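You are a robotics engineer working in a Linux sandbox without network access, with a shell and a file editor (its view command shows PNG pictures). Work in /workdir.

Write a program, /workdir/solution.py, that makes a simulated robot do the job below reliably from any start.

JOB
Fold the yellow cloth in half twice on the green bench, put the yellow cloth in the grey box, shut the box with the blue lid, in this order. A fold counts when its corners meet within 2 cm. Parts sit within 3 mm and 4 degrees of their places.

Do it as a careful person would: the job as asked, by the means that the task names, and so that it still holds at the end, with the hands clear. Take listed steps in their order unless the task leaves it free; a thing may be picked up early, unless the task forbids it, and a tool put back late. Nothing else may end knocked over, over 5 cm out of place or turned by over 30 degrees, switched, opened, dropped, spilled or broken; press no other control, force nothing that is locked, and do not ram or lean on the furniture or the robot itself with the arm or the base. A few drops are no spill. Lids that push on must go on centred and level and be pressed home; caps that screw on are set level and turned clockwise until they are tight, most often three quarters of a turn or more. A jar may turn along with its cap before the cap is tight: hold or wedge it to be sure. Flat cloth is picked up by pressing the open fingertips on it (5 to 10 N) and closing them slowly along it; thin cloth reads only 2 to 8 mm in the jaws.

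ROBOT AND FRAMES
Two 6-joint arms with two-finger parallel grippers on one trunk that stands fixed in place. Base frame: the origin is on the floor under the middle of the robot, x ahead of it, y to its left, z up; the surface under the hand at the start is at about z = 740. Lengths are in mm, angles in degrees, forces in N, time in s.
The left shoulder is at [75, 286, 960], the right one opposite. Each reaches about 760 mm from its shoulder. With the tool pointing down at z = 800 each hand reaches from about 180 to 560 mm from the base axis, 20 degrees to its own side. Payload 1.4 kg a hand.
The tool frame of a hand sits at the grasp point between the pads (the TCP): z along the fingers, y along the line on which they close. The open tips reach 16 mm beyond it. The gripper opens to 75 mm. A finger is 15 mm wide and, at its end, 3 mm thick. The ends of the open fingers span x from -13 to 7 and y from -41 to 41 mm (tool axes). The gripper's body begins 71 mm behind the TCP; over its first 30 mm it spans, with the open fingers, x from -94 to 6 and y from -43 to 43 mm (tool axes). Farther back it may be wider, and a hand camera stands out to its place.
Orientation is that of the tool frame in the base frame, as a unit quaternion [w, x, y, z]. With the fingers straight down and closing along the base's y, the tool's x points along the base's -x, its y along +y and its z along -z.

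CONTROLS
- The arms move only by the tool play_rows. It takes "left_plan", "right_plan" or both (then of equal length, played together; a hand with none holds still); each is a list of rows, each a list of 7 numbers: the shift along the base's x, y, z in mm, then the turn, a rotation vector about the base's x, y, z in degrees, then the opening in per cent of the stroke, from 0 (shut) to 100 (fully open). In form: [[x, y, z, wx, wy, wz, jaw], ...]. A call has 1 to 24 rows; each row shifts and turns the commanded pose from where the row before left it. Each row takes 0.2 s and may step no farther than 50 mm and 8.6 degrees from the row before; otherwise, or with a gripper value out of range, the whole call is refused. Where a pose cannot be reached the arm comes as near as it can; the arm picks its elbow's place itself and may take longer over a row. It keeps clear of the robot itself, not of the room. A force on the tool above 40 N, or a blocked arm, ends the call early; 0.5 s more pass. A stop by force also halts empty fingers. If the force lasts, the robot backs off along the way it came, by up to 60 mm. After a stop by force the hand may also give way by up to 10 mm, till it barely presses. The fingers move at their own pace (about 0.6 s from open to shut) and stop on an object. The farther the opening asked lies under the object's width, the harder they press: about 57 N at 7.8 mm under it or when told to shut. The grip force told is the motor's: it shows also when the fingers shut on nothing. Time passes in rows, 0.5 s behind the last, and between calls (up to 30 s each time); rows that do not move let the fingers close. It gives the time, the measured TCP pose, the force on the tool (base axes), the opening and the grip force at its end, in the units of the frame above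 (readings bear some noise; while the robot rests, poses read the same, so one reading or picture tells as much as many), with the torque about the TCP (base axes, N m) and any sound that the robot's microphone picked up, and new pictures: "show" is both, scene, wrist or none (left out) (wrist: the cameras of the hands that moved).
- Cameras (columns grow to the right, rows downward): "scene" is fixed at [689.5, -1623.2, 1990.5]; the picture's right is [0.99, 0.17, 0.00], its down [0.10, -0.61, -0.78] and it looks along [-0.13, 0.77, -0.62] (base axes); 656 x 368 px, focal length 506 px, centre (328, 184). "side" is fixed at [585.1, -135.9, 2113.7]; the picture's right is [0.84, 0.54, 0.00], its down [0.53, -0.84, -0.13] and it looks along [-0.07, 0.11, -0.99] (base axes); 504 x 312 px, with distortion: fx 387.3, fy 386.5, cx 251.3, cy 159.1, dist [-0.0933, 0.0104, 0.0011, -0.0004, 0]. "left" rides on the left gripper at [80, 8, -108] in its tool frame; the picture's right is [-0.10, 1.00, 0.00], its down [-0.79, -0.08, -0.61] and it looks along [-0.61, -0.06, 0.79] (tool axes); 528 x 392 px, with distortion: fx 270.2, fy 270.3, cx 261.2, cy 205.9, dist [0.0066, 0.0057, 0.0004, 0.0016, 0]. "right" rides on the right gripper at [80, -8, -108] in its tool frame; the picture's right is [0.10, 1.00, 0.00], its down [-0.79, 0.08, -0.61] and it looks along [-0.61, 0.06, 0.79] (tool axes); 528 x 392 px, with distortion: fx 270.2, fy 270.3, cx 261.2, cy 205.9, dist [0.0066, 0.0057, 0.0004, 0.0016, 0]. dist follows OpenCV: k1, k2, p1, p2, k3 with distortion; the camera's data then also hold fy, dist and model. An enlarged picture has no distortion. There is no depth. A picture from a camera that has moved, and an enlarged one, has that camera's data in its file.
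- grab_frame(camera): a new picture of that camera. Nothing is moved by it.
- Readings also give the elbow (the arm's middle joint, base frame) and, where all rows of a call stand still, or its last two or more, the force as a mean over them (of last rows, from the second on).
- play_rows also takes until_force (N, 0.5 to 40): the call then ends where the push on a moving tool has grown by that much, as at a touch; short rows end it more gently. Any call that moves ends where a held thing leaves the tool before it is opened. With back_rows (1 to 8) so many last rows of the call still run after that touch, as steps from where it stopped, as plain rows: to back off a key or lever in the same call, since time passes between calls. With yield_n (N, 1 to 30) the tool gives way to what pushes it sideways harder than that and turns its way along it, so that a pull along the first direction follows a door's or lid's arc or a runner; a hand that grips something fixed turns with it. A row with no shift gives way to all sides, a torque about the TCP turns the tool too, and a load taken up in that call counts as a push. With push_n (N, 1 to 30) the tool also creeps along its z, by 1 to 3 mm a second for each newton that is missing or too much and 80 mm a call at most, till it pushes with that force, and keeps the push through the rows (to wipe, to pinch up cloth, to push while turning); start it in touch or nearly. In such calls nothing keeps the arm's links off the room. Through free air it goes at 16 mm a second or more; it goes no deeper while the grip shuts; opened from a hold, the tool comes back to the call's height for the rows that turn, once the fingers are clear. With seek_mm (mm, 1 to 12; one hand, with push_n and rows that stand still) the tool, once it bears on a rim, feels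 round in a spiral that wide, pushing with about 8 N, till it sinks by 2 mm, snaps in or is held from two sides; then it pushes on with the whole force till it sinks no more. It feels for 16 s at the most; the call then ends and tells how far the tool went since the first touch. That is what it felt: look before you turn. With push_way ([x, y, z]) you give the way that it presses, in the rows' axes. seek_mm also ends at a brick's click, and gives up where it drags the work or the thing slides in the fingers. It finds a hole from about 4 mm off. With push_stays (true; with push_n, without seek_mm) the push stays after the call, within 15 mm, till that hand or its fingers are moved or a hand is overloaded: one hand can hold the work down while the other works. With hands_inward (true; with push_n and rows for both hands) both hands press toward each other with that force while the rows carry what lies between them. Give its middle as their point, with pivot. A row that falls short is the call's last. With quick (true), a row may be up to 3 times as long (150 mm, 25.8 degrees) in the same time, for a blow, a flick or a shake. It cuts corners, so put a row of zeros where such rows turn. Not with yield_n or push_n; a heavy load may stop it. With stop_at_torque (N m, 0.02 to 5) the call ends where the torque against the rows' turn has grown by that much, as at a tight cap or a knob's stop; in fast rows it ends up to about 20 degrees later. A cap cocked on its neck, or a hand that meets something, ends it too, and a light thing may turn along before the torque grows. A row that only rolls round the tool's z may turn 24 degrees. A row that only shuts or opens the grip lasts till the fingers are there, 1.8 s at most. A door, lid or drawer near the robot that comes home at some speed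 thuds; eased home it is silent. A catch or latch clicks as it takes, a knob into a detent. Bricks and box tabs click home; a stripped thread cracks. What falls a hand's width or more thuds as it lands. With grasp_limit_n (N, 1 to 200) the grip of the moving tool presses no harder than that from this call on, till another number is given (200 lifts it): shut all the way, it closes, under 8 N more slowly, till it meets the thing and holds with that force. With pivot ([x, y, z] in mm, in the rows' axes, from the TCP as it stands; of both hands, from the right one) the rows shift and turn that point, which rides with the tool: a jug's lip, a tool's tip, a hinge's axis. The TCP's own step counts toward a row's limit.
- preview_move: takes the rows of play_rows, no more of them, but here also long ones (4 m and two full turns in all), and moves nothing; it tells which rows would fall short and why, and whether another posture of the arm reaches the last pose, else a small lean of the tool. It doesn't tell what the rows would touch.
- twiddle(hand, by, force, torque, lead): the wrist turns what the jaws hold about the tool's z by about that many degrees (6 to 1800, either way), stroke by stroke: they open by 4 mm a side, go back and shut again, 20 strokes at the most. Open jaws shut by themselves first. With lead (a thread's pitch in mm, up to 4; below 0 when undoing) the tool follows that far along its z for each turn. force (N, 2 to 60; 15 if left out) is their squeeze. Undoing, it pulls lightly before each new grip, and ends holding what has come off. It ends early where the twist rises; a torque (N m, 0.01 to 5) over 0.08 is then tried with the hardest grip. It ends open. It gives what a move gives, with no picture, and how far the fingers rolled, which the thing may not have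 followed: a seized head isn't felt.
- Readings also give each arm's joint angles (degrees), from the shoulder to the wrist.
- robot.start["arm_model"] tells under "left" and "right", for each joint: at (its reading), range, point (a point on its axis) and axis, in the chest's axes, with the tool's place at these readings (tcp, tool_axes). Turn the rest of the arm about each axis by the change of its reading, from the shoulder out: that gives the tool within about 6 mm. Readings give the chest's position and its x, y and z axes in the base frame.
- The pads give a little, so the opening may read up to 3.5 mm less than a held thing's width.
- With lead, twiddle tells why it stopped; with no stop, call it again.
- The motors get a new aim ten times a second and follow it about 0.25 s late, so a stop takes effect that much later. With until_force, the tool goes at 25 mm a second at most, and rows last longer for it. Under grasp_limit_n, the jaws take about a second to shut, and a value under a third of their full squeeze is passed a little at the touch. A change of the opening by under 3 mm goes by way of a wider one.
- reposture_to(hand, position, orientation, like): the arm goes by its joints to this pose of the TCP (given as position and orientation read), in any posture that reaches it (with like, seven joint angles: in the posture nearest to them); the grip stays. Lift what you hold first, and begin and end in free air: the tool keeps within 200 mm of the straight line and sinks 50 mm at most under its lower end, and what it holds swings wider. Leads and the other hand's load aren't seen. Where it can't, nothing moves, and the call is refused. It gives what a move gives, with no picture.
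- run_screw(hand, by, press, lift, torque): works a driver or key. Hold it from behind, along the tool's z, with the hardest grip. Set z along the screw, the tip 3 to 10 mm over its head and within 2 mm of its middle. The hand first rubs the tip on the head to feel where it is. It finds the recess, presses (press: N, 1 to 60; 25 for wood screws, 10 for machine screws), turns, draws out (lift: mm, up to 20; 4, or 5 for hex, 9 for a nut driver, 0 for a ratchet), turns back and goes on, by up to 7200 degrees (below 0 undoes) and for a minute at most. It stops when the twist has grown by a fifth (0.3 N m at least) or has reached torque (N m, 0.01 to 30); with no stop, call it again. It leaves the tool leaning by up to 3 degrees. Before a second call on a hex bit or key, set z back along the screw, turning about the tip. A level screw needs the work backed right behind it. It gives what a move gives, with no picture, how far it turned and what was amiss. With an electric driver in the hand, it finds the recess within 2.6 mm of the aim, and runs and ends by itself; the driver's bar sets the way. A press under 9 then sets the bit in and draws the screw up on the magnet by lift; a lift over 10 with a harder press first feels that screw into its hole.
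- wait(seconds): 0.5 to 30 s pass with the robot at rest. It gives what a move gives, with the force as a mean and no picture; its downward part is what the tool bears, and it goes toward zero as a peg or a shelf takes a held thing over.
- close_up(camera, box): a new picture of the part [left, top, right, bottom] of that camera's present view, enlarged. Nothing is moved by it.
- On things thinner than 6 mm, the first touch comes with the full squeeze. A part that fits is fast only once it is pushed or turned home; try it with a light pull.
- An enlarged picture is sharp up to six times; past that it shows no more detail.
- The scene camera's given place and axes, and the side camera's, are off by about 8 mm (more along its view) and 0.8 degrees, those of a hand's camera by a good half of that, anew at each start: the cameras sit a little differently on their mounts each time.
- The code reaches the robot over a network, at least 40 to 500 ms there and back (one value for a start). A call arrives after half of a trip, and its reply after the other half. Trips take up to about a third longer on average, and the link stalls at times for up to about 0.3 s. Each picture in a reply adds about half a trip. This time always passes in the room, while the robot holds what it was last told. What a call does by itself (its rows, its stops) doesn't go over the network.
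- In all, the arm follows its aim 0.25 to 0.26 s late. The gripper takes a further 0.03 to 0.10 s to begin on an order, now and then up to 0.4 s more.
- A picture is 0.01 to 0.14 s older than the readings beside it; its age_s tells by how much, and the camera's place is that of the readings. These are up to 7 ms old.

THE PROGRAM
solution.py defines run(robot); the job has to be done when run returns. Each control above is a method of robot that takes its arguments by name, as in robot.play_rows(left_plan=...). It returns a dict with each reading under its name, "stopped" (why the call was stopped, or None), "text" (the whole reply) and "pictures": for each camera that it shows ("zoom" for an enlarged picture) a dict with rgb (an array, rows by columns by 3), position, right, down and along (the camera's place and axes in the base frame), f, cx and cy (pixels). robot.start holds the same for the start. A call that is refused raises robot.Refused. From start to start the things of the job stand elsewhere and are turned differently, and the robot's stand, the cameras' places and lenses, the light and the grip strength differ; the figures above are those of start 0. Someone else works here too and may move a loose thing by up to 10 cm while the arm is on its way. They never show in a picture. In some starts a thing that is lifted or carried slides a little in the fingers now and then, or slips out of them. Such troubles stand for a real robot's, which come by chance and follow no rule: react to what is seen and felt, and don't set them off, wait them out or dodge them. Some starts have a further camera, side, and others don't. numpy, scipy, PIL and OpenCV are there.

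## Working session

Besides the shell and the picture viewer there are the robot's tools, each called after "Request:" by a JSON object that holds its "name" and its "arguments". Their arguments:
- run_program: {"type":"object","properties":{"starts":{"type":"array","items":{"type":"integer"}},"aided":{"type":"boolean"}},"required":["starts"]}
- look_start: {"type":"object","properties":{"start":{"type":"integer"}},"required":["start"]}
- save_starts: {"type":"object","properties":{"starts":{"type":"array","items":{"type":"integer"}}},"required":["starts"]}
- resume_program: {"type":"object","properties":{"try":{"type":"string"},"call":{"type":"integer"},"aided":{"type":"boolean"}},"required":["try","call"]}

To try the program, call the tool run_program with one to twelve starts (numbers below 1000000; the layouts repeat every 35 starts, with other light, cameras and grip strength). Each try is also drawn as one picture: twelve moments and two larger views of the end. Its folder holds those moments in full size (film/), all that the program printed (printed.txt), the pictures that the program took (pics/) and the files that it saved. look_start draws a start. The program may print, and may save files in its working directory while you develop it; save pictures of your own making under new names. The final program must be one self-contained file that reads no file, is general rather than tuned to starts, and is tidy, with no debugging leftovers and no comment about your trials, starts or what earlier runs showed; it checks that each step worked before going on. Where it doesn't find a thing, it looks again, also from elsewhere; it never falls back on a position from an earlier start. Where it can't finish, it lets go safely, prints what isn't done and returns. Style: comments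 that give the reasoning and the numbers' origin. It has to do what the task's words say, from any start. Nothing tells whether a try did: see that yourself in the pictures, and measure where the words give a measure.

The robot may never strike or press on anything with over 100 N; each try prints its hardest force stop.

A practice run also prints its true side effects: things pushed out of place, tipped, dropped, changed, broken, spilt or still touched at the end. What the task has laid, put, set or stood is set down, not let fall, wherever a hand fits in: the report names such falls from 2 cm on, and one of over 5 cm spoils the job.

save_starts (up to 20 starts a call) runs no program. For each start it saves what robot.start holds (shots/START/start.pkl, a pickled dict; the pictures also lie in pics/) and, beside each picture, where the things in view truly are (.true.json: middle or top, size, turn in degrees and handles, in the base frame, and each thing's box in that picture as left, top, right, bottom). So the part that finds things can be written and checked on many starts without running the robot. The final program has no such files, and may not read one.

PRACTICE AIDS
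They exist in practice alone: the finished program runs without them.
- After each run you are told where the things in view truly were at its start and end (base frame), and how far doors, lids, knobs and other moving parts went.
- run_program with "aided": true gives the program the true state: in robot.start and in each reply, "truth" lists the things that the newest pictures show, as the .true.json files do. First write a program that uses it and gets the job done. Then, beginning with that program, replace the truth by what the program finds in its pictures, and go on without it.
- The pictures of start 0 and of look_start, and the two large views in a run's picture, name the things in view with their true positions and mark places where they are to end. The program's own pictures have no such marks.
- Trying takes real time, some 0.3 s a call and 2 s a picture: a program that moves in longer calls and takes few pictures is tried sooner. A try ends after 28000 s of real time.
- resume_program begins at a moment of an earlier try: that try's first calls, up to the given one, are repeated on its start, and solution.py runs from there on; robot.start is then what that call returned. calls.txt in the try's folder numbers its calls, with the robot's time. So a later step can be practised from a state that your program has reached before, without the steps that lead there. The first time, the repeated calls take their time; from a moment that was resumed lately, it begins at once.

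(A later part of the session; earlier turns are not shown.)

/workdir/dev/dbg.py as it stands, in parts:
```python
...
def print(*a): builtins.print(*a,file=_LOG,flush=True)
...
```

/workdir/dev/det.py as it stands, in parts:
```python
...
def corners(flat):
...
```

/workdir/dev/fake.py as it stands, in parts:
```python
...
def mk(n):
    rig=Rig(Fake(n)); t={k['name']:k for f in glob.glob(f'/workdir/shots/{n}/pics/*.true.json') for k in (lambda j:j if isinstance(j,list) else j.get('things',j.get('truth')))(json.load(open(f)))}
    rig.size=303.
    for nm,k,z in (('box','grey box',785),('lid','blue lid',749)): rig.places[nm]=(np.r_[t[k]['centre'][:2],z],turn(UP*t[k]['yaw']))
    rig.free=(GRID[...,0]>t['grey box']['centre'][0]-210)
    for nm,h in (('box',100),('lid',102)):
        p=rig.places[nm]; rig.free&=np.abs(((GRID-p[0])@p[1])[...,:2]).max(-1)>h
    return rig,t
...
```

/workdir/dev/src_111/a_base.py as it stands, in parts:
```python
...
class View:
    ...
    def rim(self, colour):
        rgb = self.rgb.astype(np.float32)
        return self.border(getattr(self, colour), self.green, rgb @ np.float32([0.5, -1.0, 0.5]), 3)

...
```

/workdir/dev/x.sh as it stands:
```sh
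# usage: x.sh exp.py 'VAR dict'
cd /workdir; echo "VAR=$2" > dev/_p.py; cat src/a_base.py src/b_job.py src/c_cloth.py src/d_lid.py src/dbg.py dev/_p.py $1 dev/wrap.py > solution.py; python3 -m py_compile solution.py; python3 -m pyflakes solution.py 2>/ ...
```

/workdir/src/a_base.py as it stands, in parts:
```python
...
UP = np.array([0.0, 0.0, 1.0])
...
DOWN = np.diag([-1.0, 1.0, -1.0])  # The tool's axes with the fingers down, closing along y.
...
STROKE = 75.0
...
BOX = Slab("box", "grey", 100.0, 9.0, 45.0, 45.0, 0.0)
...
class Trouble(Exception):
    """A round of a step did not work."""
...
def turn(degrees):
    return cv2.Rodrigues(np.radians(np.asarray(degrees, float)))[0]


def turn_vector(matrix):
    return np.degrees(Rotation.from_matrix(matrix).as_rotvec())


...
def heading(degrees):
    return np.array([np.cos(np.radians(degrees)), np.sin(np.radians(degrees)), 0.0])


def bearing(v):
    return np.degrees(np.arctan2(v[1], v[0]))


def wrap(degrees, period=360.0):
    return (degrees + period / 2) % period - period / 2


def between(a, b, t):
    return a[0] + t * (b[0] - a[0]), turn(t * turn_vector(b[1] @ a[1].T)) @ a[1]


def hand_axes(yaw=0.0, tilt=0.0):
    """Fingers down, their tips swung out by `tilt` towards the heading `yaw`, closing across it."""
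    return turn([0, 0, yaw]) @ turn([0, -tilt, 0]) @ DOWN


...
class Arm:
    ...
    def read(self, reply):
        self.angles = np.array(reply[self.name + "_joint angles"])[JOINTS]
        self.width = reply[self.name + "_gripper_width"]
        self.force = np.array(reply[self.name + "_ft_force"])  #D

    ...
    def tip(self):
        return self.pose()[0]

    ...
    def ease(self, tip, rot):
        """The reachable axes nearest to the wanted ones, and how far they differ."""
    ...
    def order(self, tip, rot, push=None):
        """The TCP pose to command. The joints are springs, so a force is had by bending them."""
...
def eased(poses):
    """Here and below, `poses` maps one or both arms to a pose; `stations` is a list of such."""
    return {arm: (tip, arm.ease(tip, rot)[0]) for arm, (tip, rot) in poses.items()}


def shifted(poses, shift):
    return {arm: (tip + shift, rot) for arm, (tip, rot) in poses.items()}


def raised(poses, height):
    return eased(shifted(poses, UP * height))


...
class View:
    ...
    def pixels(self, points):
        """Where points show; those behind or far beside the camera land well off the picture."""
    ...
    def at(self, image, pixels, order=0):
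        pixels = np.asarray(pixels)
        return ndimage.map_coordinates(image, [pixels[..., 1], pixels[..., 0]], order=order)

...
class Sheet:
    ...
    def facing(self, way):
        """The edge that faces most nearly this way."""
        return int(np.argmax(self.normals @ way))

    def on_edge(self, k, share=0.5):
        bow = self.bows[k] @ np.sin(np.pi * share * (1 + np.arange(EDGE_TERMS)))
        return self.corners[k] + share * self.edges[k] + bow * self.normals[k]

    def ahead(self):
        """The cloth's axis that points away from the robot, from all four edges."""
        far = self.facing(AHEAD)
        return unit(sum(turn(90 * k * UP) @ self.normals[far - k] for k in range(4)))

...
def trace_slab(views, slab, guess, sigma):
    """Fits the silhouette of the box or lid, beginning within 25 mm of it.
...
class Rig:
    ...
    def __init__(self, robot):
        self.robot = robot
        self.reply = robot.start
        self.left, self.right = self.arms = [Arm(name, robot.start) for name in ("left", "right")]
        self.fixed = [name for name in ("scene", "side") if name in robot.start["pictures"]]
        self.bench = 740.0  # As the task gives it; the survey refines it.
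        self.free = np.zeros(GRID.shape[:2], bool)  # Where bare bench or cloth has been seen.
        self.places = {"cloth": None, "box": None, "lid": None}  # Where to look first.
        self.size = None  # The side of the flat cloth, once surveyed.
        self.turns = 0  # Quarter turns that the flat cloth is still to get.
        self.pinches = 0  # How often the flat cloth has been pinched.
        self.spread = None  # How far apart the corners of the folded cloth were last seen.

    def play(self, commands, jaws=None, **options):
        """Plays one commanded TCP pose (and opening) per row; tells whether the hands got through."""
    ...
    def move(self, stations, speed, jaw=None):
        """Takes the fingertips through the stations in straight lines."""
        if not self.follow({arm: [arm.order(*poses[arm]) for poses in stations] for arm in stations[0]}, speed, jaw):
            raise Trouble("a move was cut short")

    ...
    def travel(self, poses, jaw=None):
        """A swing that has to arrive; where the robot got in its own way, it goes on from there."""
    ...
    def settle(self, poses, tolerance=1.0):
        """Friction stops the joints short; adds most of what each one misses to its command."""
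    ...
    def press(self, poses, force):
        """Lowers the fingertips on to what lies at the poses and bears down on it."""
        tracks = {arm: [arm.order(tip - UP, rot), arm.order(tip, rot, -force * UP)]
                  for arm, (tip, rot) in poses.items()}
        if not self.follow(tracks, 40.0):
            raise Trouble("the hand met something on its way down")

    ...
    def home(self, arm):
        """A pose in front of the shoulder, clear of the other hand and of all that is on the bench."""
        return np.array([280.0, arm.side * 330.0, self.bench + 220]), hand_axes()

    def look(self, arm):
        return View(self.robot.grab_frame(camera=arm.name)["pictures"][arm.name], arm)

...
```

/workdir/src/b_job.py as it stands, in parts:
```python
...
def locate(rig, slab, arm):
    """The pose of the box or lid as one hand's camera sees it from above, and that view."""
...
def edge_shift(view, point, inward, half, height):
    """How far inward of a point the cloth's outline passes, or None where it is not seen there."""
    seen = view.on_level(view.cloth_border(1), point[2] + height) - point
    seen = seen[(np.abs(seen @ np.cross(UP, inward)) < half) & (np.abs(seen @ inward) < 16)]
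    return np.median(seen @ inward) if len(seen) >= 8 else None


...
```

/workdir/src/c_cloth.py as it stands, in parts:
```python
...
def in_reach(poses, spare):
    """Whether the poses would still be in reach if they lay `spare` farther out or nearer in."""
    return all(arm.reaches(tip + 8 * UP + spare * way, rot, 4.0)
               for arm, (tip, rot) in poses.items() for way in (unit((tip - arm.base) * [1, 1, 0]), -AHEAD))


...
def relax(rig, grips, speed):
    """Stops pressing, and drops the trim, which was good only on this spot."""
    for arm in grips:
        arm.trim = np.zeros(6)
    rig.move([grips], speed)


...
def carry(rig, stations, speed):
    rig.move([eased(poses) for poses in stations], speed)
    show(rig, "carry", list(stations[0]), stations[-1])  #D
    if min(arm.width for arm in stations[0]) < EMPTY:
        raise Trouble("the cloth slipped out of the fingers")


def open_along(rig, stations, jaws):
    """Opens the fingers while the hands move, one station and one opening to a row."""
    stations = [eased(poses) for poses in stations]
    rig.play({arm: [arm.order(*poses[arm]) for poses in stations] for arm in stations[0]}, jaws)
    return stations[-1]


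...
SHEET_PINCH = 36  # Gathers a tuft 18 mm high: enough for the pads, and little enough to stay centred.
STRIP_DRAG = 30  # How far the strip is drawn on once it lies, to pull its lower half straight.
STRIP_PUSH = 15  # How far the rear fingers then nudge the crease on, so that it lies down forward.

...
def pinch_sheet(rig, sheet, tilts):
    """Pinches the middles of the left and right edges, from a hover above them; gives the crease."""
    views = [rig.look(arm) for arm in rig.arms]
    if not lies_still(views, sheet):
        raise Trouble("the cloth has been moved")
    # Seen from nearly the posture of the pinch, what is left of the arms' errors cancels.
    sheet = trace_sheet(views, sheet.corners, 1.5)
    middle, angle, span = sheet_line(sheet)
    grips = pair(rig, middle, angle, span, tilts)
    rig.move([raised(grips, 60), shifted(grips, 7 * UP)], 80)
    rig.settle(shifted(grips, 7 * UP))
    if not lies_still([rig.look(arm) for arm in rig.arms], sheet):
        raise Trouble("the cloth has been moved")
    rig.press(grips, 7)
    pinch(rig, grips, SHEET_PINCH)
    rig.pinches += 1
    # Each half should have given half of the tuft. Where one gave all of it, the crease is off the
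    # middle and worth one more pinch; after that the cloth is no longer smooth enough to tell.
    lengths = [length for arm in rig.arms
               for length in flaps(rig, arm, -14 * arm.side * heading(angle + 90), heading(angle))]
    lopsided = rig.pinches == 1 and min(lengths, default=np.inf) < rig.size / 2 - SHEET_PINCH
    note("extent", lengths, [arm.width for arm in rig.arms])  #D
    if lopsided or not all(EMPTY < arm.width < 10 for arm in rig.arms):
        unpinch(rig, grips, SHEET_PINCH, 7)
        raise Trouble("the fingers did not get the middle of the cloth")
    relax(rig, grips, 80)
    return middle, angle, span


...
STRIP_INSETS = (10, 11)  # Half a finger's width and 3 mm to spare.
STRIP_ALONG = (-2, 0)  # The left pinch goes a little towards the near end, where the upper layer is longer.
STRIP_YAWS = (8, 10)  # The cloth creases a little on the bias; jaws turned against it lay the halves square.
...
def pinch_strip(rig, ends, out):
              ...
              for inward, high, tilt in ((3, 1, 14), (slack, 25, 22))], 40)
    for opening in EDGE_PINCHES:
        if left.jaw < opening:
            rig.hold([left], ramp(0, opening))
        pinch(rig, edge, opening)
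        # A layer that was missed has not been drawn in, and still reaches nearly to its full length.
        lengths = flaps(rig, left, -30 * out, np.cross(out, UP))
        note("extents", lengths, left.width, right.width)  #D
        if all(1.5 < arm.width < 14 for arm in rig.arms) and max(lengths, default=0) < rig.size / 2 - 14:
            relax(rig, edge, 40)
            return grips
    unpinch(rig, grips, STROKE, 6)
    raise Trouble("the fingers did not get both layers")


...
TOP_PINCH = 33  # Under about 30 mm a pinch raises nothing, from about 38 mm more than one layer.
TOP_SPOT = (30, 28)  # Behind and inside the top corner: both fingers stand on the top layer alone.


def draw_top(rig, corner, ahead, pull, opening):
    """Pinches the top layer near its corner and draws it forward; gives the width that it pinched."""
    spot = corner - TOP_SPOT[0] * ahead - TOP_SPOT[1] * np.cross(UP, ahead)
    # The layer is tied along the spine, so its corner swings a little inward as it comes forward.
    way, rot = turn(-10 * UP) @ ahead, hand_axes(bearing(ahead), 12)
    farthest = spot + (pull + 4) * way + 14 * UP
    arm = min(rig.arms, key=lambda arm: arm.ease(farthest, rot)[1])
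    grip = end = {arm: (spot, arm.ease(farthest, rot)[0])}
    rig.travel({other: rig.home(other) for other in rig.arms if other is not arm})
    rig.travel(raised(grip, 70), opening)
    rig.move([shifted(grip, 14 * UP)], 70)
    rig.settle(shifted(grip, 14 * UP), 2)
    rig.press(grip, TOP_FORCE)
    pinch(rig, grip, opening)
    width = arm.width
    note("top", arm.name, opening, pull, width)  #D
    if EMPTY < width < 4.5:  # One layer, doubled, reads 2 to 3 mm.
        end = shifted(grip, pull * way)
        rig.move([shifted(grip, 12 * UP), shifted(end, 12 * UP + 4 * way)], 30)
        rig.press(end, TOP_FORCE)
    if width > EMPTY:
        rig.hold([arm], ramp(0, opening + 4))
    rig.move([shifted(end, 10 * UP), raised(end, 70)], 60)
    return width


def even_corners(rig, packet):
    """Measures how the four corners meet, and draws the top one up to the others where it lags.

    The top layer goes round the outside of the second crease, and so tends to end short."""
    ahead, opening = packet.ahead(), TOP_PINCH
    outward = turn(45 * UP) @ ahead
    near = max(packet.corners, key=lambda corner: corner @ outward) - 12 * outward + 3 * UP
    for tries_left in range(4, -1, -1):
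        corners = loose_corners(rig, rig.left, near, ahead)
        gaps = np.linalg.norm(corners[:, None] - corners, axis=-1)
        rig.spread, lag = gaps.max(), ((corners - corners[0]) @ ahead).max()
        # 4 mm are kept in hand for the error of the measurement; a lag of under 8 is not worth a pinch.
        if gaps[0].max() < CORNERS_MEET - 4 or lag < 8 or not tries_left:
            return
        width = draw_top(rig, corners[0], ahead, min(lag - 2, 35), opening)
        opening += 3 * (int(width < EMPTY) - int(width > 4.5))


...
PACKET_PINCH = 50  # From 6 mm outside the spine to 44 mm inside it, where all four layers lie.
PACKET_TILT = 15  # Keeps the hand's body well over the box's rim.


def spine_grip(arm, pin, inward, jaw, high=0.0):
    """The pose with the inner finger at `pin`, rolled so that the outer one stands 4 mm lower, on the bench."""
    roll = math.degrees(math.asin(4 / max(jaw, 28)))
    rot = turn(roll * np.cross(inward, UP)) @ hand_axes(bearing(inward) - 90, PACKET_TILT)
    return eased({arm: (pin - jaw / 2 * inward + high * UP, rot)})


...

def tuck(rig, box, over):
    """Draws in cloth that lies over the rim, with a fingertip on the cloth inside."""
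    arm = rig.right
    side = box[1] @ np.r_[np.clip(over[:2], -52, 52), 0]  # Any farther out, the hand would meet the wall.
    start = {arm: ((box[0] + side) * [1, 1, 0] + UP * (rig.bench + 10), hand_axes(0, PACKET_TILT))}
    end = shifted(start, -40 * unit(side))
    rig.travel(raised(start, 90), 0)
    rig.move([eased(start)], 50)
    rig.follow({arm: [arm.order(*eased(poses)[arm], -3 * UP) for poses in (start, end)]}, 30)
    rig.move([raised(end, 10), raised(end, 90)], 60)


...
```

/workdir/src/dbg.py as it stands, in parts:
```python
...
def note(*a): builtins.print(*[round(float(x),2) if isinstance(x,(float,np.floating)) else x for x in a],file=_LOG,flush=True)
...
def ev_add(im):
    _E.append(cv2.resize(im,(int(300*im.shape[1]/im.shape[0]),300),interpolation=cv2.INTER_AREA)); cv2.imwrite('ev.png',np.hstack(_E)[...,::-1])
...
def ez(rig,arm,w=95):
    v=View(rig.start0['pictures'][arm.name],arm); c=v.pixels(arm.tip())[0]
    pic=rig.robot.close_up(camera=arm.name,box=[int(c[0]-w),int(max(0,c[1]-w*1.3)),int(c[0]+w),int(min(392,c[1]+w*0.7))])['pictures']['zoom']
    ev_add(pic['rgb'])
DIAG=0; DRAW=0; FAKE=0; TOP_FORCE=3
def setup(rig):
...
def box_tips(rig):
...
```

View /workdir/dev/m.png

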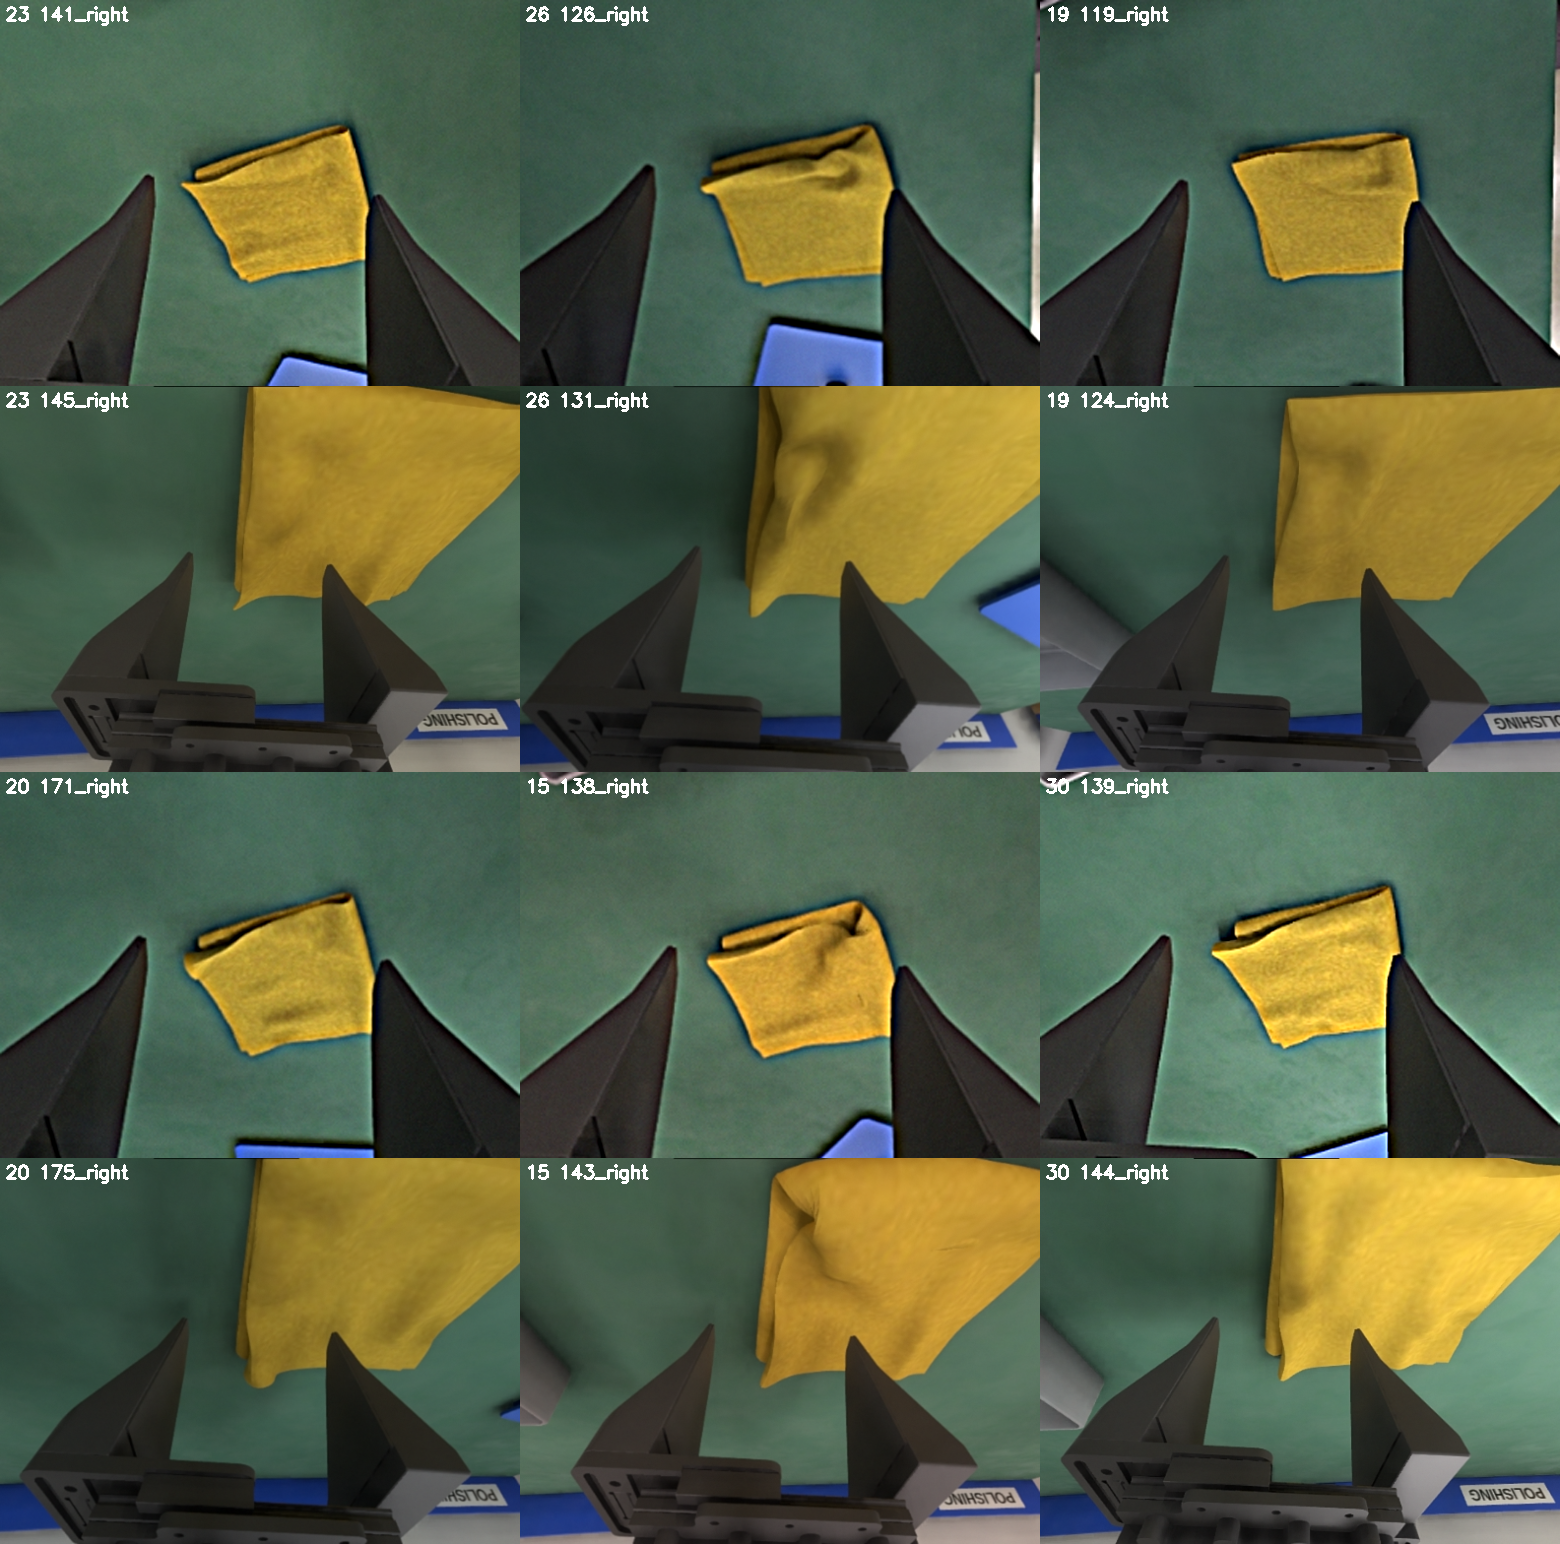

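```bash
cd /workdir && for d in $(ls -dv runs/10[5-9]* runs/11*); do echo -n "$(basename $d|sed 's/_start/\//') $(grep -m1 '^extent ' $d/log.txt | sed -E 's/\.0//g; s/extent//; s/\] \[.*//' | cut -c1-50)] ; "; done; echo; grep -h "^top \|^tips\|settled . 1[5-9]\|settled . 2" runs/112_start{16,18,20,21,30}/log.txt | cut -c1-110; cat dev/fake.py | head -50; cat dev/wrap.py
```

```text
105/1  [128, 129, 130, 130] ; 105/2  [127, 128, 130, 132] ; 105/3  [105, 129, 129, 128] ; 105/4  [128, 128, 130, 131] ; 105/8  [123, 126, 129, None] ; 105/9  [111, 128, 130, None] ; 105/10  [105, 130, 133, 133] ; 105/12  [103, None, 128, 130] ; 105/13  [106, 135, 130, 130] ; 105/14  [107, None, 131, 131] ; 105/22  [129, 130, 131, 132] ; 105/23  [128, 129, 131, 130] ; 106/2  [128, 131, 129, 130] ; 106/3  [129, 127, 130, 126] ; 106/4  [129, 126, 128, 128] ; 106/10  [130, 129, 132, 131] ; 106/11  [131, 131, 129, 128] ; 106/12  [129, 128, 128, 129] ; 106/14  [128, 130, 130, 131] ; 106/19  [129, 128, 132, 127] ; 106/20  [131, 128, 131, 127] ; 106/25  [130, 125, 130, 126] ; 106/29  [128, 128, 133, 131] ; 106/33  [131, 127, 132, 127] ; 107/1  [131, 130, 129, 131] ; 107/2  [128, 131, 128, 129] ; 107/4  [129, 128, 127, 126] ; 107/5  [132, 129, 129, 127] ; 107/7  [132, 127, 127, 129] ; 107/9  [130, 130, 133, 129] ; 107/10  [131, 130, 129, 129] ; 107/12  [130, 129, 127, 129] ; 107/14  [132, 127, 133, 129] ; 107/18  [128, 130, 133, 128] ; 107/20  [130, 126, 131, 125] ; 107/31 ] ; 108/1  [129, 130, 129, 129] ; 108/4  [127, 129, 128, 128] ; 108/5  [131, 126, 128, 128] ; 108/6  [129, 130, 127, 128] ; 108/7  [128, 128, 128, 127] ; 108/10  [130, 130, 130, 130] ; 108/12  [129, 128, 127, 128] ; 108/17  [123, 128, 130, 128] ; 108/18  [129, 132, 130, 131] ; 108/26 ] ; 108/27 ] ; 108/31  [133, 128, 132, 128] ; 109/0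  [130, 130, 129, 130] ; 109/2  [128, 129, 128, 127] ; 109/3  [131, 129, 128, 130] ; 109/8  [128, 129, 126, 126] ; 109/9  [130, 130, 126, 126] ; 109/11  [131, 129, 128, 129] ; 109/13  [127, 128, 129, 128] ; 109/16  [128, 129, 129, 131] ; 109/19  [128, 130, 129, 127] ; 109/26  [121, 112, 125, 126] ; 109/27 ] ; 109/28  [127, 126, 126, 125] ; 110/20  [128, 128, 126, 128] ; 110/21  [129, 128, 127, 129] ; 110/22  [129, 130, 130, 128] ; 110/23  [129, 129, 128, 129] ; 110/24  [127, 127, 128, 129] ; 110/25  [130, 128, 127, 129] ; 110/27  [None, None, 124, 128] ; 110/29  [129, 129, 128, 128] ; 110/30  [126, 128, 126, 128] ; 110/32  [130, 127, 130, 122] ; 110/33  [129, 129, 127, 128] ; 110/34  [132, 128, 128, 129] ; 111/0  [132, 130, 131, 130] ; 111/1  [129, 128, 130, 128] ; 111/2  [128, 127, 128, 128] ; 111/3  [130, None, 126, 128] ; 111/4  [130, 130, 128, 129] ; 111/5  [130, 130, 128, 129] ; 111/9  [132, 131, 128, 129] ; 111/10  [131, 131, 128, 130] ; 111/11  [132, 130, 129, 127] ; 111/12  [127, 128, 127, 127] ; 111/13  [125, 127, 129, 128] ; 111/14  [129, 130, 129, 129] ; 112/15  [130, 129, 128, 128] ; 112/16  [130, 128, 129, 130] ; 112/17  [120, 130, 129, 130] ; 112/18  [131, 131, 131, 128] ; 112/19  [129, 130, 129, 127] ; 112/20  [131, 128, 127, 126] ; 112/21  [128, 129, 128, 128] ; 112/22  [130, 130, 128, 128] ; 112/23  [130, 129, 128, 128] ; 112/26  [131, 131, 126, 128] ; 112/27  [114, 113] ; 112/30  [129, 127, 128, 129] ; 
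tips all 29 low 29 [[10, -14], [23, -21], [9, 4]]
settled l 155.0 [486.1 -12.4 756.2] err [-1.3 -0.2 -1. ] [0.1 0.1 0. ] F [-3.7  2.8  1. ] w 33.0
top left 33 11.14 0.1
tips all 28 low 28 [[11, -29], [24, -36], [13, -10]]
settled r 175.9 [490.5 -26.9 757.7] err [ 0.9 -0.   0.6] [-0.1 -0.1  0. ] F [-0.4 -1.1  0.6] w 36.1
top right 36 11.2 2.2
tips all 28 low 28 [[22, -29], [25, -34], [14, -9]]
settled r 205.4 [ 450.4 -102.4  773.8] err [-0.6  0.1 -0.4] [ 0.1  0.1 -0.2] F [0.3 0.5 0.4] w 74.9
settled r 207.6 [450.7 -98.1 757.1] err [-0.5 -0.6 -1.1] [ 0.1  0.1 -0. ] F [ 0.  -0.6  0.1] w 49.8
tips all 29 low 29 [[24, -17], [9, 7], [28, -15], [12, 9]]
tips all 23 low 19 [[-3, 6], [13, -11], [8, 7]]
settled l 166.0 [503.3  -2.8 755.2] err [ 0.3 -0.6  0.4] [-0.1 -0.  -0.2] F [-0.3 -1.2  1.5] w 32.6
top left 33 13.7 0.0
tips all 23 low 19 [[0, -9], [14, -26], [10, -7]]
settled r 188.4 [503.1 -16.3 753.8] err [-1.5  0.9 -0.9] [-0.   0.1 -0.1] F [-1.5 -1.7  0.2] w 35.7
top right 36 12.89 1.9
tips all 19 low 0 [[11, -6], [17, -24]]
settled r 220.8 [ 465.9 -107.9  771.2] err [-0.7  0.5 -0.5] [-0.1  0.1 -0.2] F [-2.7 -0.1  1.1] w 74.7
settled r 225.5 [ 468.9 -101.1  756.6] err [1.4 0.3 0.9] [ 0.1 -0.1  0.1] F [-0.4  0.1  0.2] w 49.7
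tips all 35 low 35 [[15, -16], [25, -28], [11, 4]]
tips all 20 low 14 [[-8, 6], [6, -5], [9, -3], [3, 9]]
settled l 172.1 [486.2  42.5 760.5] err [ 0.4 -0.4  3. ] [-0.5 -0.3 -0.2] F [-0.2 -0.3  0.8] w 33.2
top left 33 15.14 6.8
tips all 23 low 14 [[-11, 10], [6, -2], [9, -1], [3, 12]]
settled l 205.9 [482.1  46.7 757.7] err [-0.5 -0.3  0.3] [-0.1 -0.1 -0.1] F [-0.1 -0.3  1. ] w 30.2
top left 30 18.39 1.0
tips all 26 low 15 [[-14, 16], [6, 0], [8, 2], [2, 15]]
settled l 237.5 [480.   52.8 758.7] err [-0.2  0.1  1.2] [-0.3 -0.3 -0.3] F [ 0.4 -0.1  0.7] w 30.5
top left 30 20.49 1.5
tips all 11 low 11 [[1, 16], [9, 12], [3, 22]]
settled r 270.9 [466.1 -48.4 774.4] err [-0.3 -0.8 -0.1] [ 0.  -0.2 -0.1] F [-0.1 -0.6  1.2] w 74.7
settled r 276.0 [465.8 -39.2 756.7] err [-0.2 -0.5 -1.8] [-0.2  0.1 -0.2] F [0.7 0.1 0.5] w 50.0
tips all 32 low 32 [[-3, -8], [10, 7], [17, -22], [12, 10]]
tips all 21 low 13 [[-8, 1], [12, -7], [7, 6]]
settled l 157.9 [504.5  20.8 756.4] err [-0.1  0.1 -1.6] [-0.2 -0.1 -0.2] F [-6.1  2.6  0.5] w 33.1
top left 33 18.14 0.0
tips all 21 low 14 [[-8, -9], [12, -15], [8, -2]]
settled l 188.6 [505.7  10.8 757.9] err [ 0.7 -0.1 -0.2] [-0.2  0.1  0.1] F [-1.9  0.8 -0.2] w 36.0
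top left 36 17.95 2.2
tips all 20 low 13 [[0, -2], [-10, 5], [2, 6], [-5, 17]]
settled r 219.9 [483.1 -78.8 774.8] err [-0.5 -0.5 -0.3] [-0.   0.1 -0. ] F [-1.1 -0.8  0.2] w 74.9
settled r 222.3 [482.9 -69.9 758.1] err [-0.3  0.4 -1. ] [0.2 0.1 0.2] F [-0.5  0.2  0.7] w 50.0
tips all 26 low 22 [[3, -22], [17, -17], [14, -14], [8, 4]]
tips all 20 low 15 [[-6, 1], [11, -9], [8, 6]]
settled l 152.9 [469.4  27.3 755.8] err [-1.   0.7 -1.8] [0.2 0.3 0.1] F [-2.7  1.2 -0.5] w 33.5
top left 33 15.25 2.1
tips all 11 low 7 [[2, 4], [13, 1], [9, 6]]
settled r 195.3 [444.6 -67.2 774.3] err [-1.  -0.6 -0.3] [-0.   0.2 -0.3] F [-1.2  0.6  1. ] w 75.1
settled r 199.2 [446.2 -58.6 757.8] err [ 0.3 -0.3 -0.9] [-0.2 -0.2 -0.3] F [-1.   0.1 -0.2] w 50.1
tips all 20 low 20 [[-4, -3], [11, -11], [10, 9]]
import os,sys,glob,pickle,json; os.chdir('/tmp'); exec(open('/workdir/solution.py').read())
class Fake:
    class Refused(Exception): pass
    def __init__(s,n):
        s.start=pickle.load(open(f'/workdir/shots/{n}/start.pkl','rb')); s.r=dict(s.start); s.r.update(stopped=None,text='')
        s.arms={k:Arm(k,s.start) for k in('left','right')}; s.floor=2.5
        for a in s.arms.values(): a.errors=a.errors*0
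    def play_rows(s,**k):
        for n,a in s.arms.items():
            for row in k.get(n+'_plan',[]):
                assert len(k[n+'_plan'])<=24 and all(type(v) is float for v in row)
                a.command=a.command[0]+row[:3],turn(row[3:6])@a.command[1]; q=a.solve(a.command[0]+a.command[1]@TIP,a.command[1])
                if q is None: print('unreachable row',n,a.command[0]); continue
                s.r[n+'_joint angles']=np.insert(q,2,0).tolist(); s.r[n+'_gripper_width']=max(s.floor,row[6]*.75)
        return dict(s.r)
    def reposture_to(s,**k): return dict(s.r)
    def preview_move(s,**k): return {'text':''}
    def grab_frame(s,camera): return s.start
    def close_up(s,camera,box): return {'pictures':{'zoom':s.start['pictures'][camera]}}
def mk(n):
    rig=Rig(Fake(n)); t={k['name']:k for f in glob.glob(f'/workdir/shots/{n}/pics/*.true.json') for k in (lambda j:j if isinstance(j,list) else j.get('things',j.get('truth')))(json.load(open(f)))}
    rig.size=303.
    for nm,k,z in (('box','grey box',785),('lid','blue lid',749)): rig.places[nm]=(np.r_[t[k]['centre'][:2],z],turn(UP*t[k]['yaw']))
    rig.free=(GRID[...,0]>t['grey box']['centre'][0]-210)
    for nm,h in (('box',100),('lid',102)):
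        p=rig.places[nm]; rig.free&=np.abs(((GRID-p[0])@p[1])[...,:2]).max(-1)>h
    return rig,t
def quad(c,ang,a,b): return Sheet(np.array([c+sa*a/2*heading(ang)+sb*b/2*heading(ang+90) for sa,sb in((-1,-1),(1,-1),(1,1),(-1,1))]),np.zeros((4,5)))
if __name__=='__main__':
  lies_still=lambda *a:True; trace_sheet=lambda v,c,t:Sheet(c,np.zeros((4,5))); edge_shift=lambda *a:0.; trace_slab=lambda v,s,g,sg:(g,4)
  layer_corners=lambda f,s:np.array([[-15,5],[8,-5],[0,10.]]); _loc=locate; locate=lambda rig,slab,arm:(rig.places[slab.name],rig.look(arm)); _fl=flaps; flaps=lambda *a:(_fl(*a),[125,125])[1]
  for n in map(int,sys.argv[1:]):
    rig,t=mk(n); c=np.r_[t['yellow cloth']['centre'][:2],740.]
    try:
      turn_sheet(rig,quad(c,5,303,303)); fold_sheet(rig,quad(rig.places['cloth'],0,303,303)); fold_strip(rig,quad(rig.places['cloth'],-45,150,303))
      pk=quad(rig.places['cloth'],0,152,152); even_corners(rig,pk); FAKE=n%2; pack(rig,pk,rig.places['box']); B=rig.places['box'][0]
      loose_corners(rig,rig.right,B+[70,70,-38],AHEAD,-8); tuck(rig,rig.places['box'],np.array([0,99,0.]))
      rig.robot.floor=27; print(n,[shut(rig) for _ in range(3)],rig.spread); withdraw(rig)
    except Trouble as e:
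      import traceback; print(n,e,[f.name for f in traceback.extract_tb(e.__traceback__)])

_run=run
def run(robot):
    import traceback
    try: _run(robot)
    except Done: pass
    except BaseException as e: note('TROUBLE crash',repr(e),[f'{f.name}:{f.lineno}' for f in traceback.extract_tb(e.__traceback__)][1:])
```

```bash
cd /workdir && cp -r src dev/src_112 && python3 - <<'E'
import re
p='src/c_cloth.py'; s=open(p).read()
def rep(a,b):
    global s
    assert s.count(a)==1,(s.count(a),a)
    s=s.replace(a,b)
rep('''    rig.pinches += 1
    # Each half should have given half of the tuft. Where one gave all of it, the crease is off the
    # middle and worth one more pinch; after that the cloth is no longer smooth enough to tell.
''','''    # Each half should have given half of the tuft; where one gave next to nothing, the crease is off the middle.
''')
rep('''    lopsided = rig.pinches == 1 and min(lengths, default=np.inf) < rig.size / 2 - SHEET_PINCH
''','''    lopsided = max(lengths, default=0) > rig.size / 2 - 8
''')
rep("STRIP_PUSH = 15 ","STRIP_PUSH = 2 ")
rep("STRIP_ALONG = (-2, 0)","STRIP_ALONG = (-2, 0)")
rep("max(lengths, default=0) < rig.size / 2 - 14","max(lengths, default=0) < rig.size / 2 - 12")
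rep('''def draw_top(rig, corner, ahead, pull, opening):''','''def level_hand(rig, tip, yaw):
    """The arm and the most upright axes that reach this place with both fingertips on one level.

    If one stood lower, it would drag the whole packet along instead of raising a tuft."""
    for tilt in range(12, 48, 4):
        for twist in (0, 15):
            for arm in sorted(rig.arms, key=lambda arm: np.linalg.norm(tip - arm.base)):
                rot = hand_axes(yaw - arm.side * twist, tilt)
                if in_reach({arm: (tip, rot)}, 15):
                    return arm, rot
    raise Trouble("the corners of the cloth are out of reach")


def draw_top(rig, corner, ahead, pull, opening):''')
rep('''    way, rot = turn(-10 * UP) @ ahead, hand_axes(bearing(ahead), 12)
    farthest = spot + (pull + 4) * way + 14 * UP
    arm = min(rig.arms, key=lambda arm: arm.ease(farthest, rot)[1])
    grip = end = {arm: (spot, arm.ease(farthest, rot)[0])}
''','''    way = turn(-10 * UP) @ ahead
    arm, rot = level_hand(rig, spot + pull * way, bearing(ahead))
    grip = end = {arm: (spot, rot)}
''')
rep('''note("top", arm.name, opening, pull, width)''','''note("top", arm.name, opening, pull, width, spot[:2], turn_vector(rot @ DOWN.T))''')
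rep('''TOP_SPOT = (30, 28)''','''TOP_FORCE = 3  # Any harder, the fingers draw in the layers below as well.
TOP_SPOT = (30, 28)''')
rep('''        width = draw_top(rig, corners[0], ahead, min(lag - 2, 35), opening)
''','''        near = corners.mean(axis=0)
        width = draw_top(rig, corners[0], ahead, min(lag - 2, 35), opening)
''')
a=s.index('def spine_grip('); b=s.index('def tuck(')
s=s[:a]+'''def packet_hand(tip, yaw, roll):
    """A pose for holding the packet's spine; `roll` swings the fingertips towards its open edge."""
    return tip, turn(roll * heading(yaw)) @ hand_axes(yaw, PACKET_TILT)


def spine_grip(arm, pin, inward, jaw, step):
    """The pose with the inner finger at `pin`, rolled so that the outer one stands `step` lower."""
    roll = min(SCOOP, math.degrees(math.asin(step / max(jaw, step))))
    return eased({arm: packet_hand(pin - jaw / 2 * inward, bearing(inward) - 90, roll)})


def take_packet(rig, packet):
    """Grips the packet by its spine, so that no layer can fall open; gives the grip and the way inward.

    The inner finger pins all the layers and stands still while the outer one sweeps the spine up."""
    arm, inward = rig.right, np.cross(UP, packet.ahead())
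    spine = packet.middle + inward * ((packet.on_edge(packet.facing(-inward)) - packet.middle) @ inward)
    pin = spine + (PACKET_PINCH - 6) * inward + 2 * UP
    rig.travel({**spine_grip(arm, pin + 70 * UP, inward, PACKET_PINCH, 4), rig.left: rig.home(rig.left)}, STROKE)
    near = spine_grip(arm, pin - 8 * inward + 32 * UP, inward, PACKET_PINCH, 4)
    rig.move([near], 70)
    rig.settle(near, 2)
    view = rig.look(arm)
    shift = edge_shift(view, spine, inward, 25, 2)
    note("edge again", shift)  #D
    if shift is None and edge_shift(view, spine, inward, 70, 2) is None:
        raise Trouble("the cloth has been moved")
    pin = pin + (shift or 0.0) * inward
    swept = np.array([pin - (PACKET_PINCH - depth) * inward + along * packet.ahead()
                      for depth in (12, 16, 20) for along in (-8, 0, 8)])
    jaws = [*np.linspace(PACKET_PINCH, 14, 9)[1:], 12, 10, 9, 5, 0, 0, 0]
    for step in PACKET_STEPS:
        near = spine_grip(arm, pin + 16 * UP, inward, PACKET_PINCH, step)
        rig.move([near], 60, PACKET_PINCH)
        rig.settle(near)
        rig.press(spine_grip(arm, pin, inward, PACKET_PINCH, step), PACKET_FORCE)
        track = [spine_grip(arm, pin, inward, max(jaw, 8), step) for jaw in jaws]
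        commands = [arm.order(*poses[arm], 2 * inward - PACKET_FORCE * UP) for poses in track]
        rig.play({arm: commands}, jaws)
        note("gather", arm.width, (arm.tip() - pin) @ inward)  #D
        # A finger that has ridden over the lower half leaves that lying where it has swept.
        view = rig.look(arm)
        missed = view.at(view.yellow, view.pixels(swept)).mean() > 0.5
        note("swept", view.at(view.yellow, view.pixels(swept)).mean()); ez(rig, arm)  #D
        if 2 < arm.width < 20 and not missed:
            relax(rig, track[-1], 60)
            return track[-1][arm][0], inward
        rig.play({arm: commands[::-1]}, jaws[::-1])
    raise Trouble("the fingers did not get all the layers")


def box_trail(rig, box):
    """Poses that trail the packet in over the box's left wall.

    The hem passes over the rim, and the layers come to lie as they did on the bench. The grip is
    about 35 mm from the spine, so ending 42 mm right of the middle centres the packet."""
    yaw = wrap(bearing(box[1][:, 0]), 90)
    left = heading(yaw + 90)
    end = box[0] * [1, 1, 0] + (rig.bench + 4) * UP - 42 * left  # The box's floor is 4 mm thick.
    # (short of the end, height, share of the roll)
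    path = (190, 120, 1), (152, 100, 1), (95, 78, 1), (45, 45, 0.7), (15, 24, 0.3), (0, 14, 0)
    return [packet_hand(end + back * left + high * UP, yaw, -share * HANG_ROLL) for back, high, share in path]


def pack(rig, packet, box):
    arm = rig.right
    grip, inward = take_packet(rig, packet)
    trail = box_trail(rig, box)
    # Rising a little towards the hem peels the packet off the bench instead of dragging it.
    rise = [packet_hand(grip + up * UP + along * inward, bearing(inward) - 90, SCOOP - share * (SCOOP + HANG_ROLL))
            for up, along, share in ((15, 0, 0.35), (70, 10, 0.9), (trail[0][0][2] - grip[2] + 4, 30, 1))]
    carry(rig, [{arm: pose} for pose in rise], 70)
    ev_add(rig.look(arm).rgb)  #D
    carry(rig, [{arm: between(rise[-1], trail[0], t)} for t in (0.25, 0.5, 0.75, 1)], 80)
    # A wall or two show past the hanging cloth: enough to tell whether the box is still there.
    seen, sides = trace_slab([rig.look(arm)], BOX, box, [10, 10, 1.5, 0.2, 0.2, 5])
    if FAKE: sides = 0  #D
    if sides == 0 or np.linalg.norm(seen[0] - box[0]) > 15:
        trail = box_trail(rig, locate(rig, BOX, arm)[0])
        carry(rig, [shifted({arm: trail[0]}, 60 * UP)], 80)
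    rig.places["cloth"] = rig.places["box"][0] - BOX.top * UP
    carry(rig, [{arm: pose} for pose in trail], 50)
    # The inner finger stands still while the outer one lets the spine down.
    jaws, outward = [10, 15, 20, 26, 32, 36, 36], -trail[-1][1][:, 1]
    end = open_along(rig, [shifted({arm: trail[-1]}, (jaw - 8) / 2 * outward - 4 * UP) for jaw in jaws], jaws)
    rig.move([raised(end, 40), raised(end, 80)], 60)


'''+s[b:]
rep('''PACKET_TILT = 15  # Keeps the hand's body well over the box's rim.
''','''PACKET_TILT = 15  # Keeps the hand's body well over the box's rim.
PACKET_FORCE = 5
PACKET_STEPS = (5, 7)  # The packet's thickness under a fingertip; a second pinch allows for more.
SCOOP = 35
HANG_ROLL = 45
''')
open(p,'w').write(s)
p='src/a_base.py'; s=open(p).read()
rep('''        self.pinches = 0  # How often the flat cloth has been pinched.
''','')
open(p,'w').write(s)
p='src/dbg.py'; s=open(p).read()
rep("DIAG=0; DRAW=0; FAKE=0; TOP_FORCE=3","DIAG=-15; FAKE=0; WHOLE=0")
open(p,'w').write(s)
E
cat > dev/e.py <<'E'
def stage(rig,n,s):
    if n==4:
        try: box_tips(rig)
        except Trouble as e: note('TROUBLE tips',e)
        if not WHOLE: raise Done
E
bash dev/x.sh dev/e.py "{}"; cat > dev/t1.py <<'E'
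exec(open('/workdir/dev/fake.py').read().split("if __name__")[0])
rig,t=mk(0); a=rig.right
for p in ([450,-45,869],[460,0,869],[470,-70,812],[470,20,812],[400,-170,864],[400,-120,864],[400,-270,864],[550,-170,864],[550,-270,864],[500,-220,864],[400,-400,790],[550,-400,790],[400,-250,790],[550,-250,790]):
    print(p,[ (r,round(a.ease(*packet_hand(np.array(p,float),0,r))[1])) for r in (0,-30,-45,-55)])
for p in ([450,-70,742],[470,-20,742],[440,20,742],[480,-80,742]):
    print(p,[ (r,round(a.ease(*packet_hand(np.array(p,float),0,r))[1])) for r in (8,25,35)])
for p in ([490,45,743],[520,0,743],[520,-20,743],[500,10,743],[535,20,743]):
    arm,rot=level_hand(rig,np.array(p,float),0); print(p,arm.name,turn_vector(rot@DOWN.T))
E
python3 dev/t1.py; python3 dev/fake.py 0 17 6
```

```text
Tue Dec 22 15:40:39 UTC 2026
[450, -45, 869] [(0, 0), (-30, 8), (-45, 19), (-55, 23)]
[460, 0, 869] [(0, 0), (-30, 16), (-45, 27), (-55, 31)]
[470, -70, 812] [(0, 0), (-30, 5), (-45, 12), (-55, 19)]
[470, 20, 812] [(0, 0), (-30, 19), (-45, 27), (-55, 35)]
[400, -170, 864] [(0, 0), (-30, 0), (-45, 0), (-55, 6)]
[400, -120, 864] [(0, 0), (-30, 0), (-45, 6), (-55, 13)]
[400, -270, 864] [(0, 0), (-30, 0), (-45, 0), (-55, 0)]
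[550, -170, 864] [(0, 0), (-30, 8), (-45, 12), (-55, 16)]
[550, -270, 864] [(0, 0), (-30, 0), (-45, 0), (-55, 5)]
[500, -220, 864] [(0, 0), (-30, 0), (-45, 0), (-55, 5)]
[400, -400, 790] [(0, 0), (-30, 0), (-45, 0), (-55, 0)]
[550, -400, 790] [(0, 0), (-30, 0), (-45, 0), (-55, 0)]
[400, -250, 790] [(0, 0), (-30, 0), (-45, 0), (-55, 0)]
[550, -250, 790] [(0, 0), (-30, 0), (-45, 0), (-55, 5)]
[450, -70, 742] [(8, 0), (25, 0), (35, 0)]
[470, -20, 742] [(8, 0), (25, 0), (35, 0)]
[440, 20, 742] [(8, 0), (25, 0), (35, 0)]
[480, -80, 742] [(8, 0), (25, 0), (35, 0)]
[490, 45, 743] left [  0. -12.   0.]
[520, 0, 743] left [  0. -20.   0.]
[520, -20, 743] right [  2.1 -15.9  14.9]
[500, 10, 743] left [  0. -16.   0.]
[535, 20, 743] left [  0. -20.   0.]Traceback (most recent call last):
  File "/workdir/dev/fake.py", line 36, in <module>
    pk=quad(rig.places['cloth'],0,152,152); even_corners(rig,pk); FAKE=n%2; pack(rig,pk,rig.places['box']); B=rig.places['box'][0]
                                                                            ~~~~^^^^^^^^^^^^^^^^^^^^^^^^^^
  File "<string>", line 1576, in pack
  File "<string>", line 1553, in take_packet
  File "<string>", line 1941, in ez
AttributeError: 'Rig' object has no attribute 'start0'
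```

```bash
cd /workdir && python3 - <<'E'
p='src/c_cloth.py'; s=open(p).read()
def rep(a,b):
    global s
    assert s.count(a)==1,(s.count(a),a)
    s=s.replace(a,b)
rep('''bearing(inward) - 90, SCOOP - share * (SCOOP + HANG_ROLL))
            for up, along, share in ((15, 0, 0.35), (70, 10, 0.9), (trail[0][0][2] - grip[2] + 4, 30, 1))]''','''bearing(inward) - 90, share * SCOOP)
            for up, along, share in ((15, 0, 0.5), (70, 10, 0), (trail[0][0][2] - grip[2] + 4, 30, 0))]''')
open(p,'w').write(s)
E
sed -i 's/    rig.size=303\./    rig.size=303.; rig.start0=rig.robot.start/' dev/fake.py
bash dev/x.sh dev/e.py "{0:dict(HANG_ROLL=0,STRIP_PUSH=-4),2:dict(HANG_ROLL=0),23:dict(HANG_ROLL=0,STRIP_PUSH=-4,WHOLE=1),26:dict(HANG_ROLL=0,WHOLE=1),
9:dict(HANG_ROLL=50,STRIP_PUSH=-4),16:dict(HANG_ROLL=50),17:dict(HANG_ROLL=50,WHOLE=1),22:dict(HANG_ROLL=50,STRIP_PUSH=-4),
11:dict(SCOOP=10,HANG_ROLL=55),21:dict(SCOOP=10,HANG_ROLL=55,STRIP_PUSH=-4),27:dict(SCOOP=10,HANG_ROLL=55,WHOLE=1),29:dict(PACKET_STEPS=(0.01,5),HANG_ROLL=50)}"; python3 dev/fake.py 0 17 6; grep -c . /tmp/log.txt; grep swept /tmp/log.txt
```

```text
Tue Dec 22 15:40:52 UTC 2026
0 [False, False, True] 25.079872407968907
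17 the fingers did not get all the layers ['<module>', 'pack', 'take_packet']
6 the fingers did not get all the layers ['<module>', 'pack', 'take_packet']
161
swept 0.0
swept 0.89
swept 0.89
swept 1.0
swept 1.0
```

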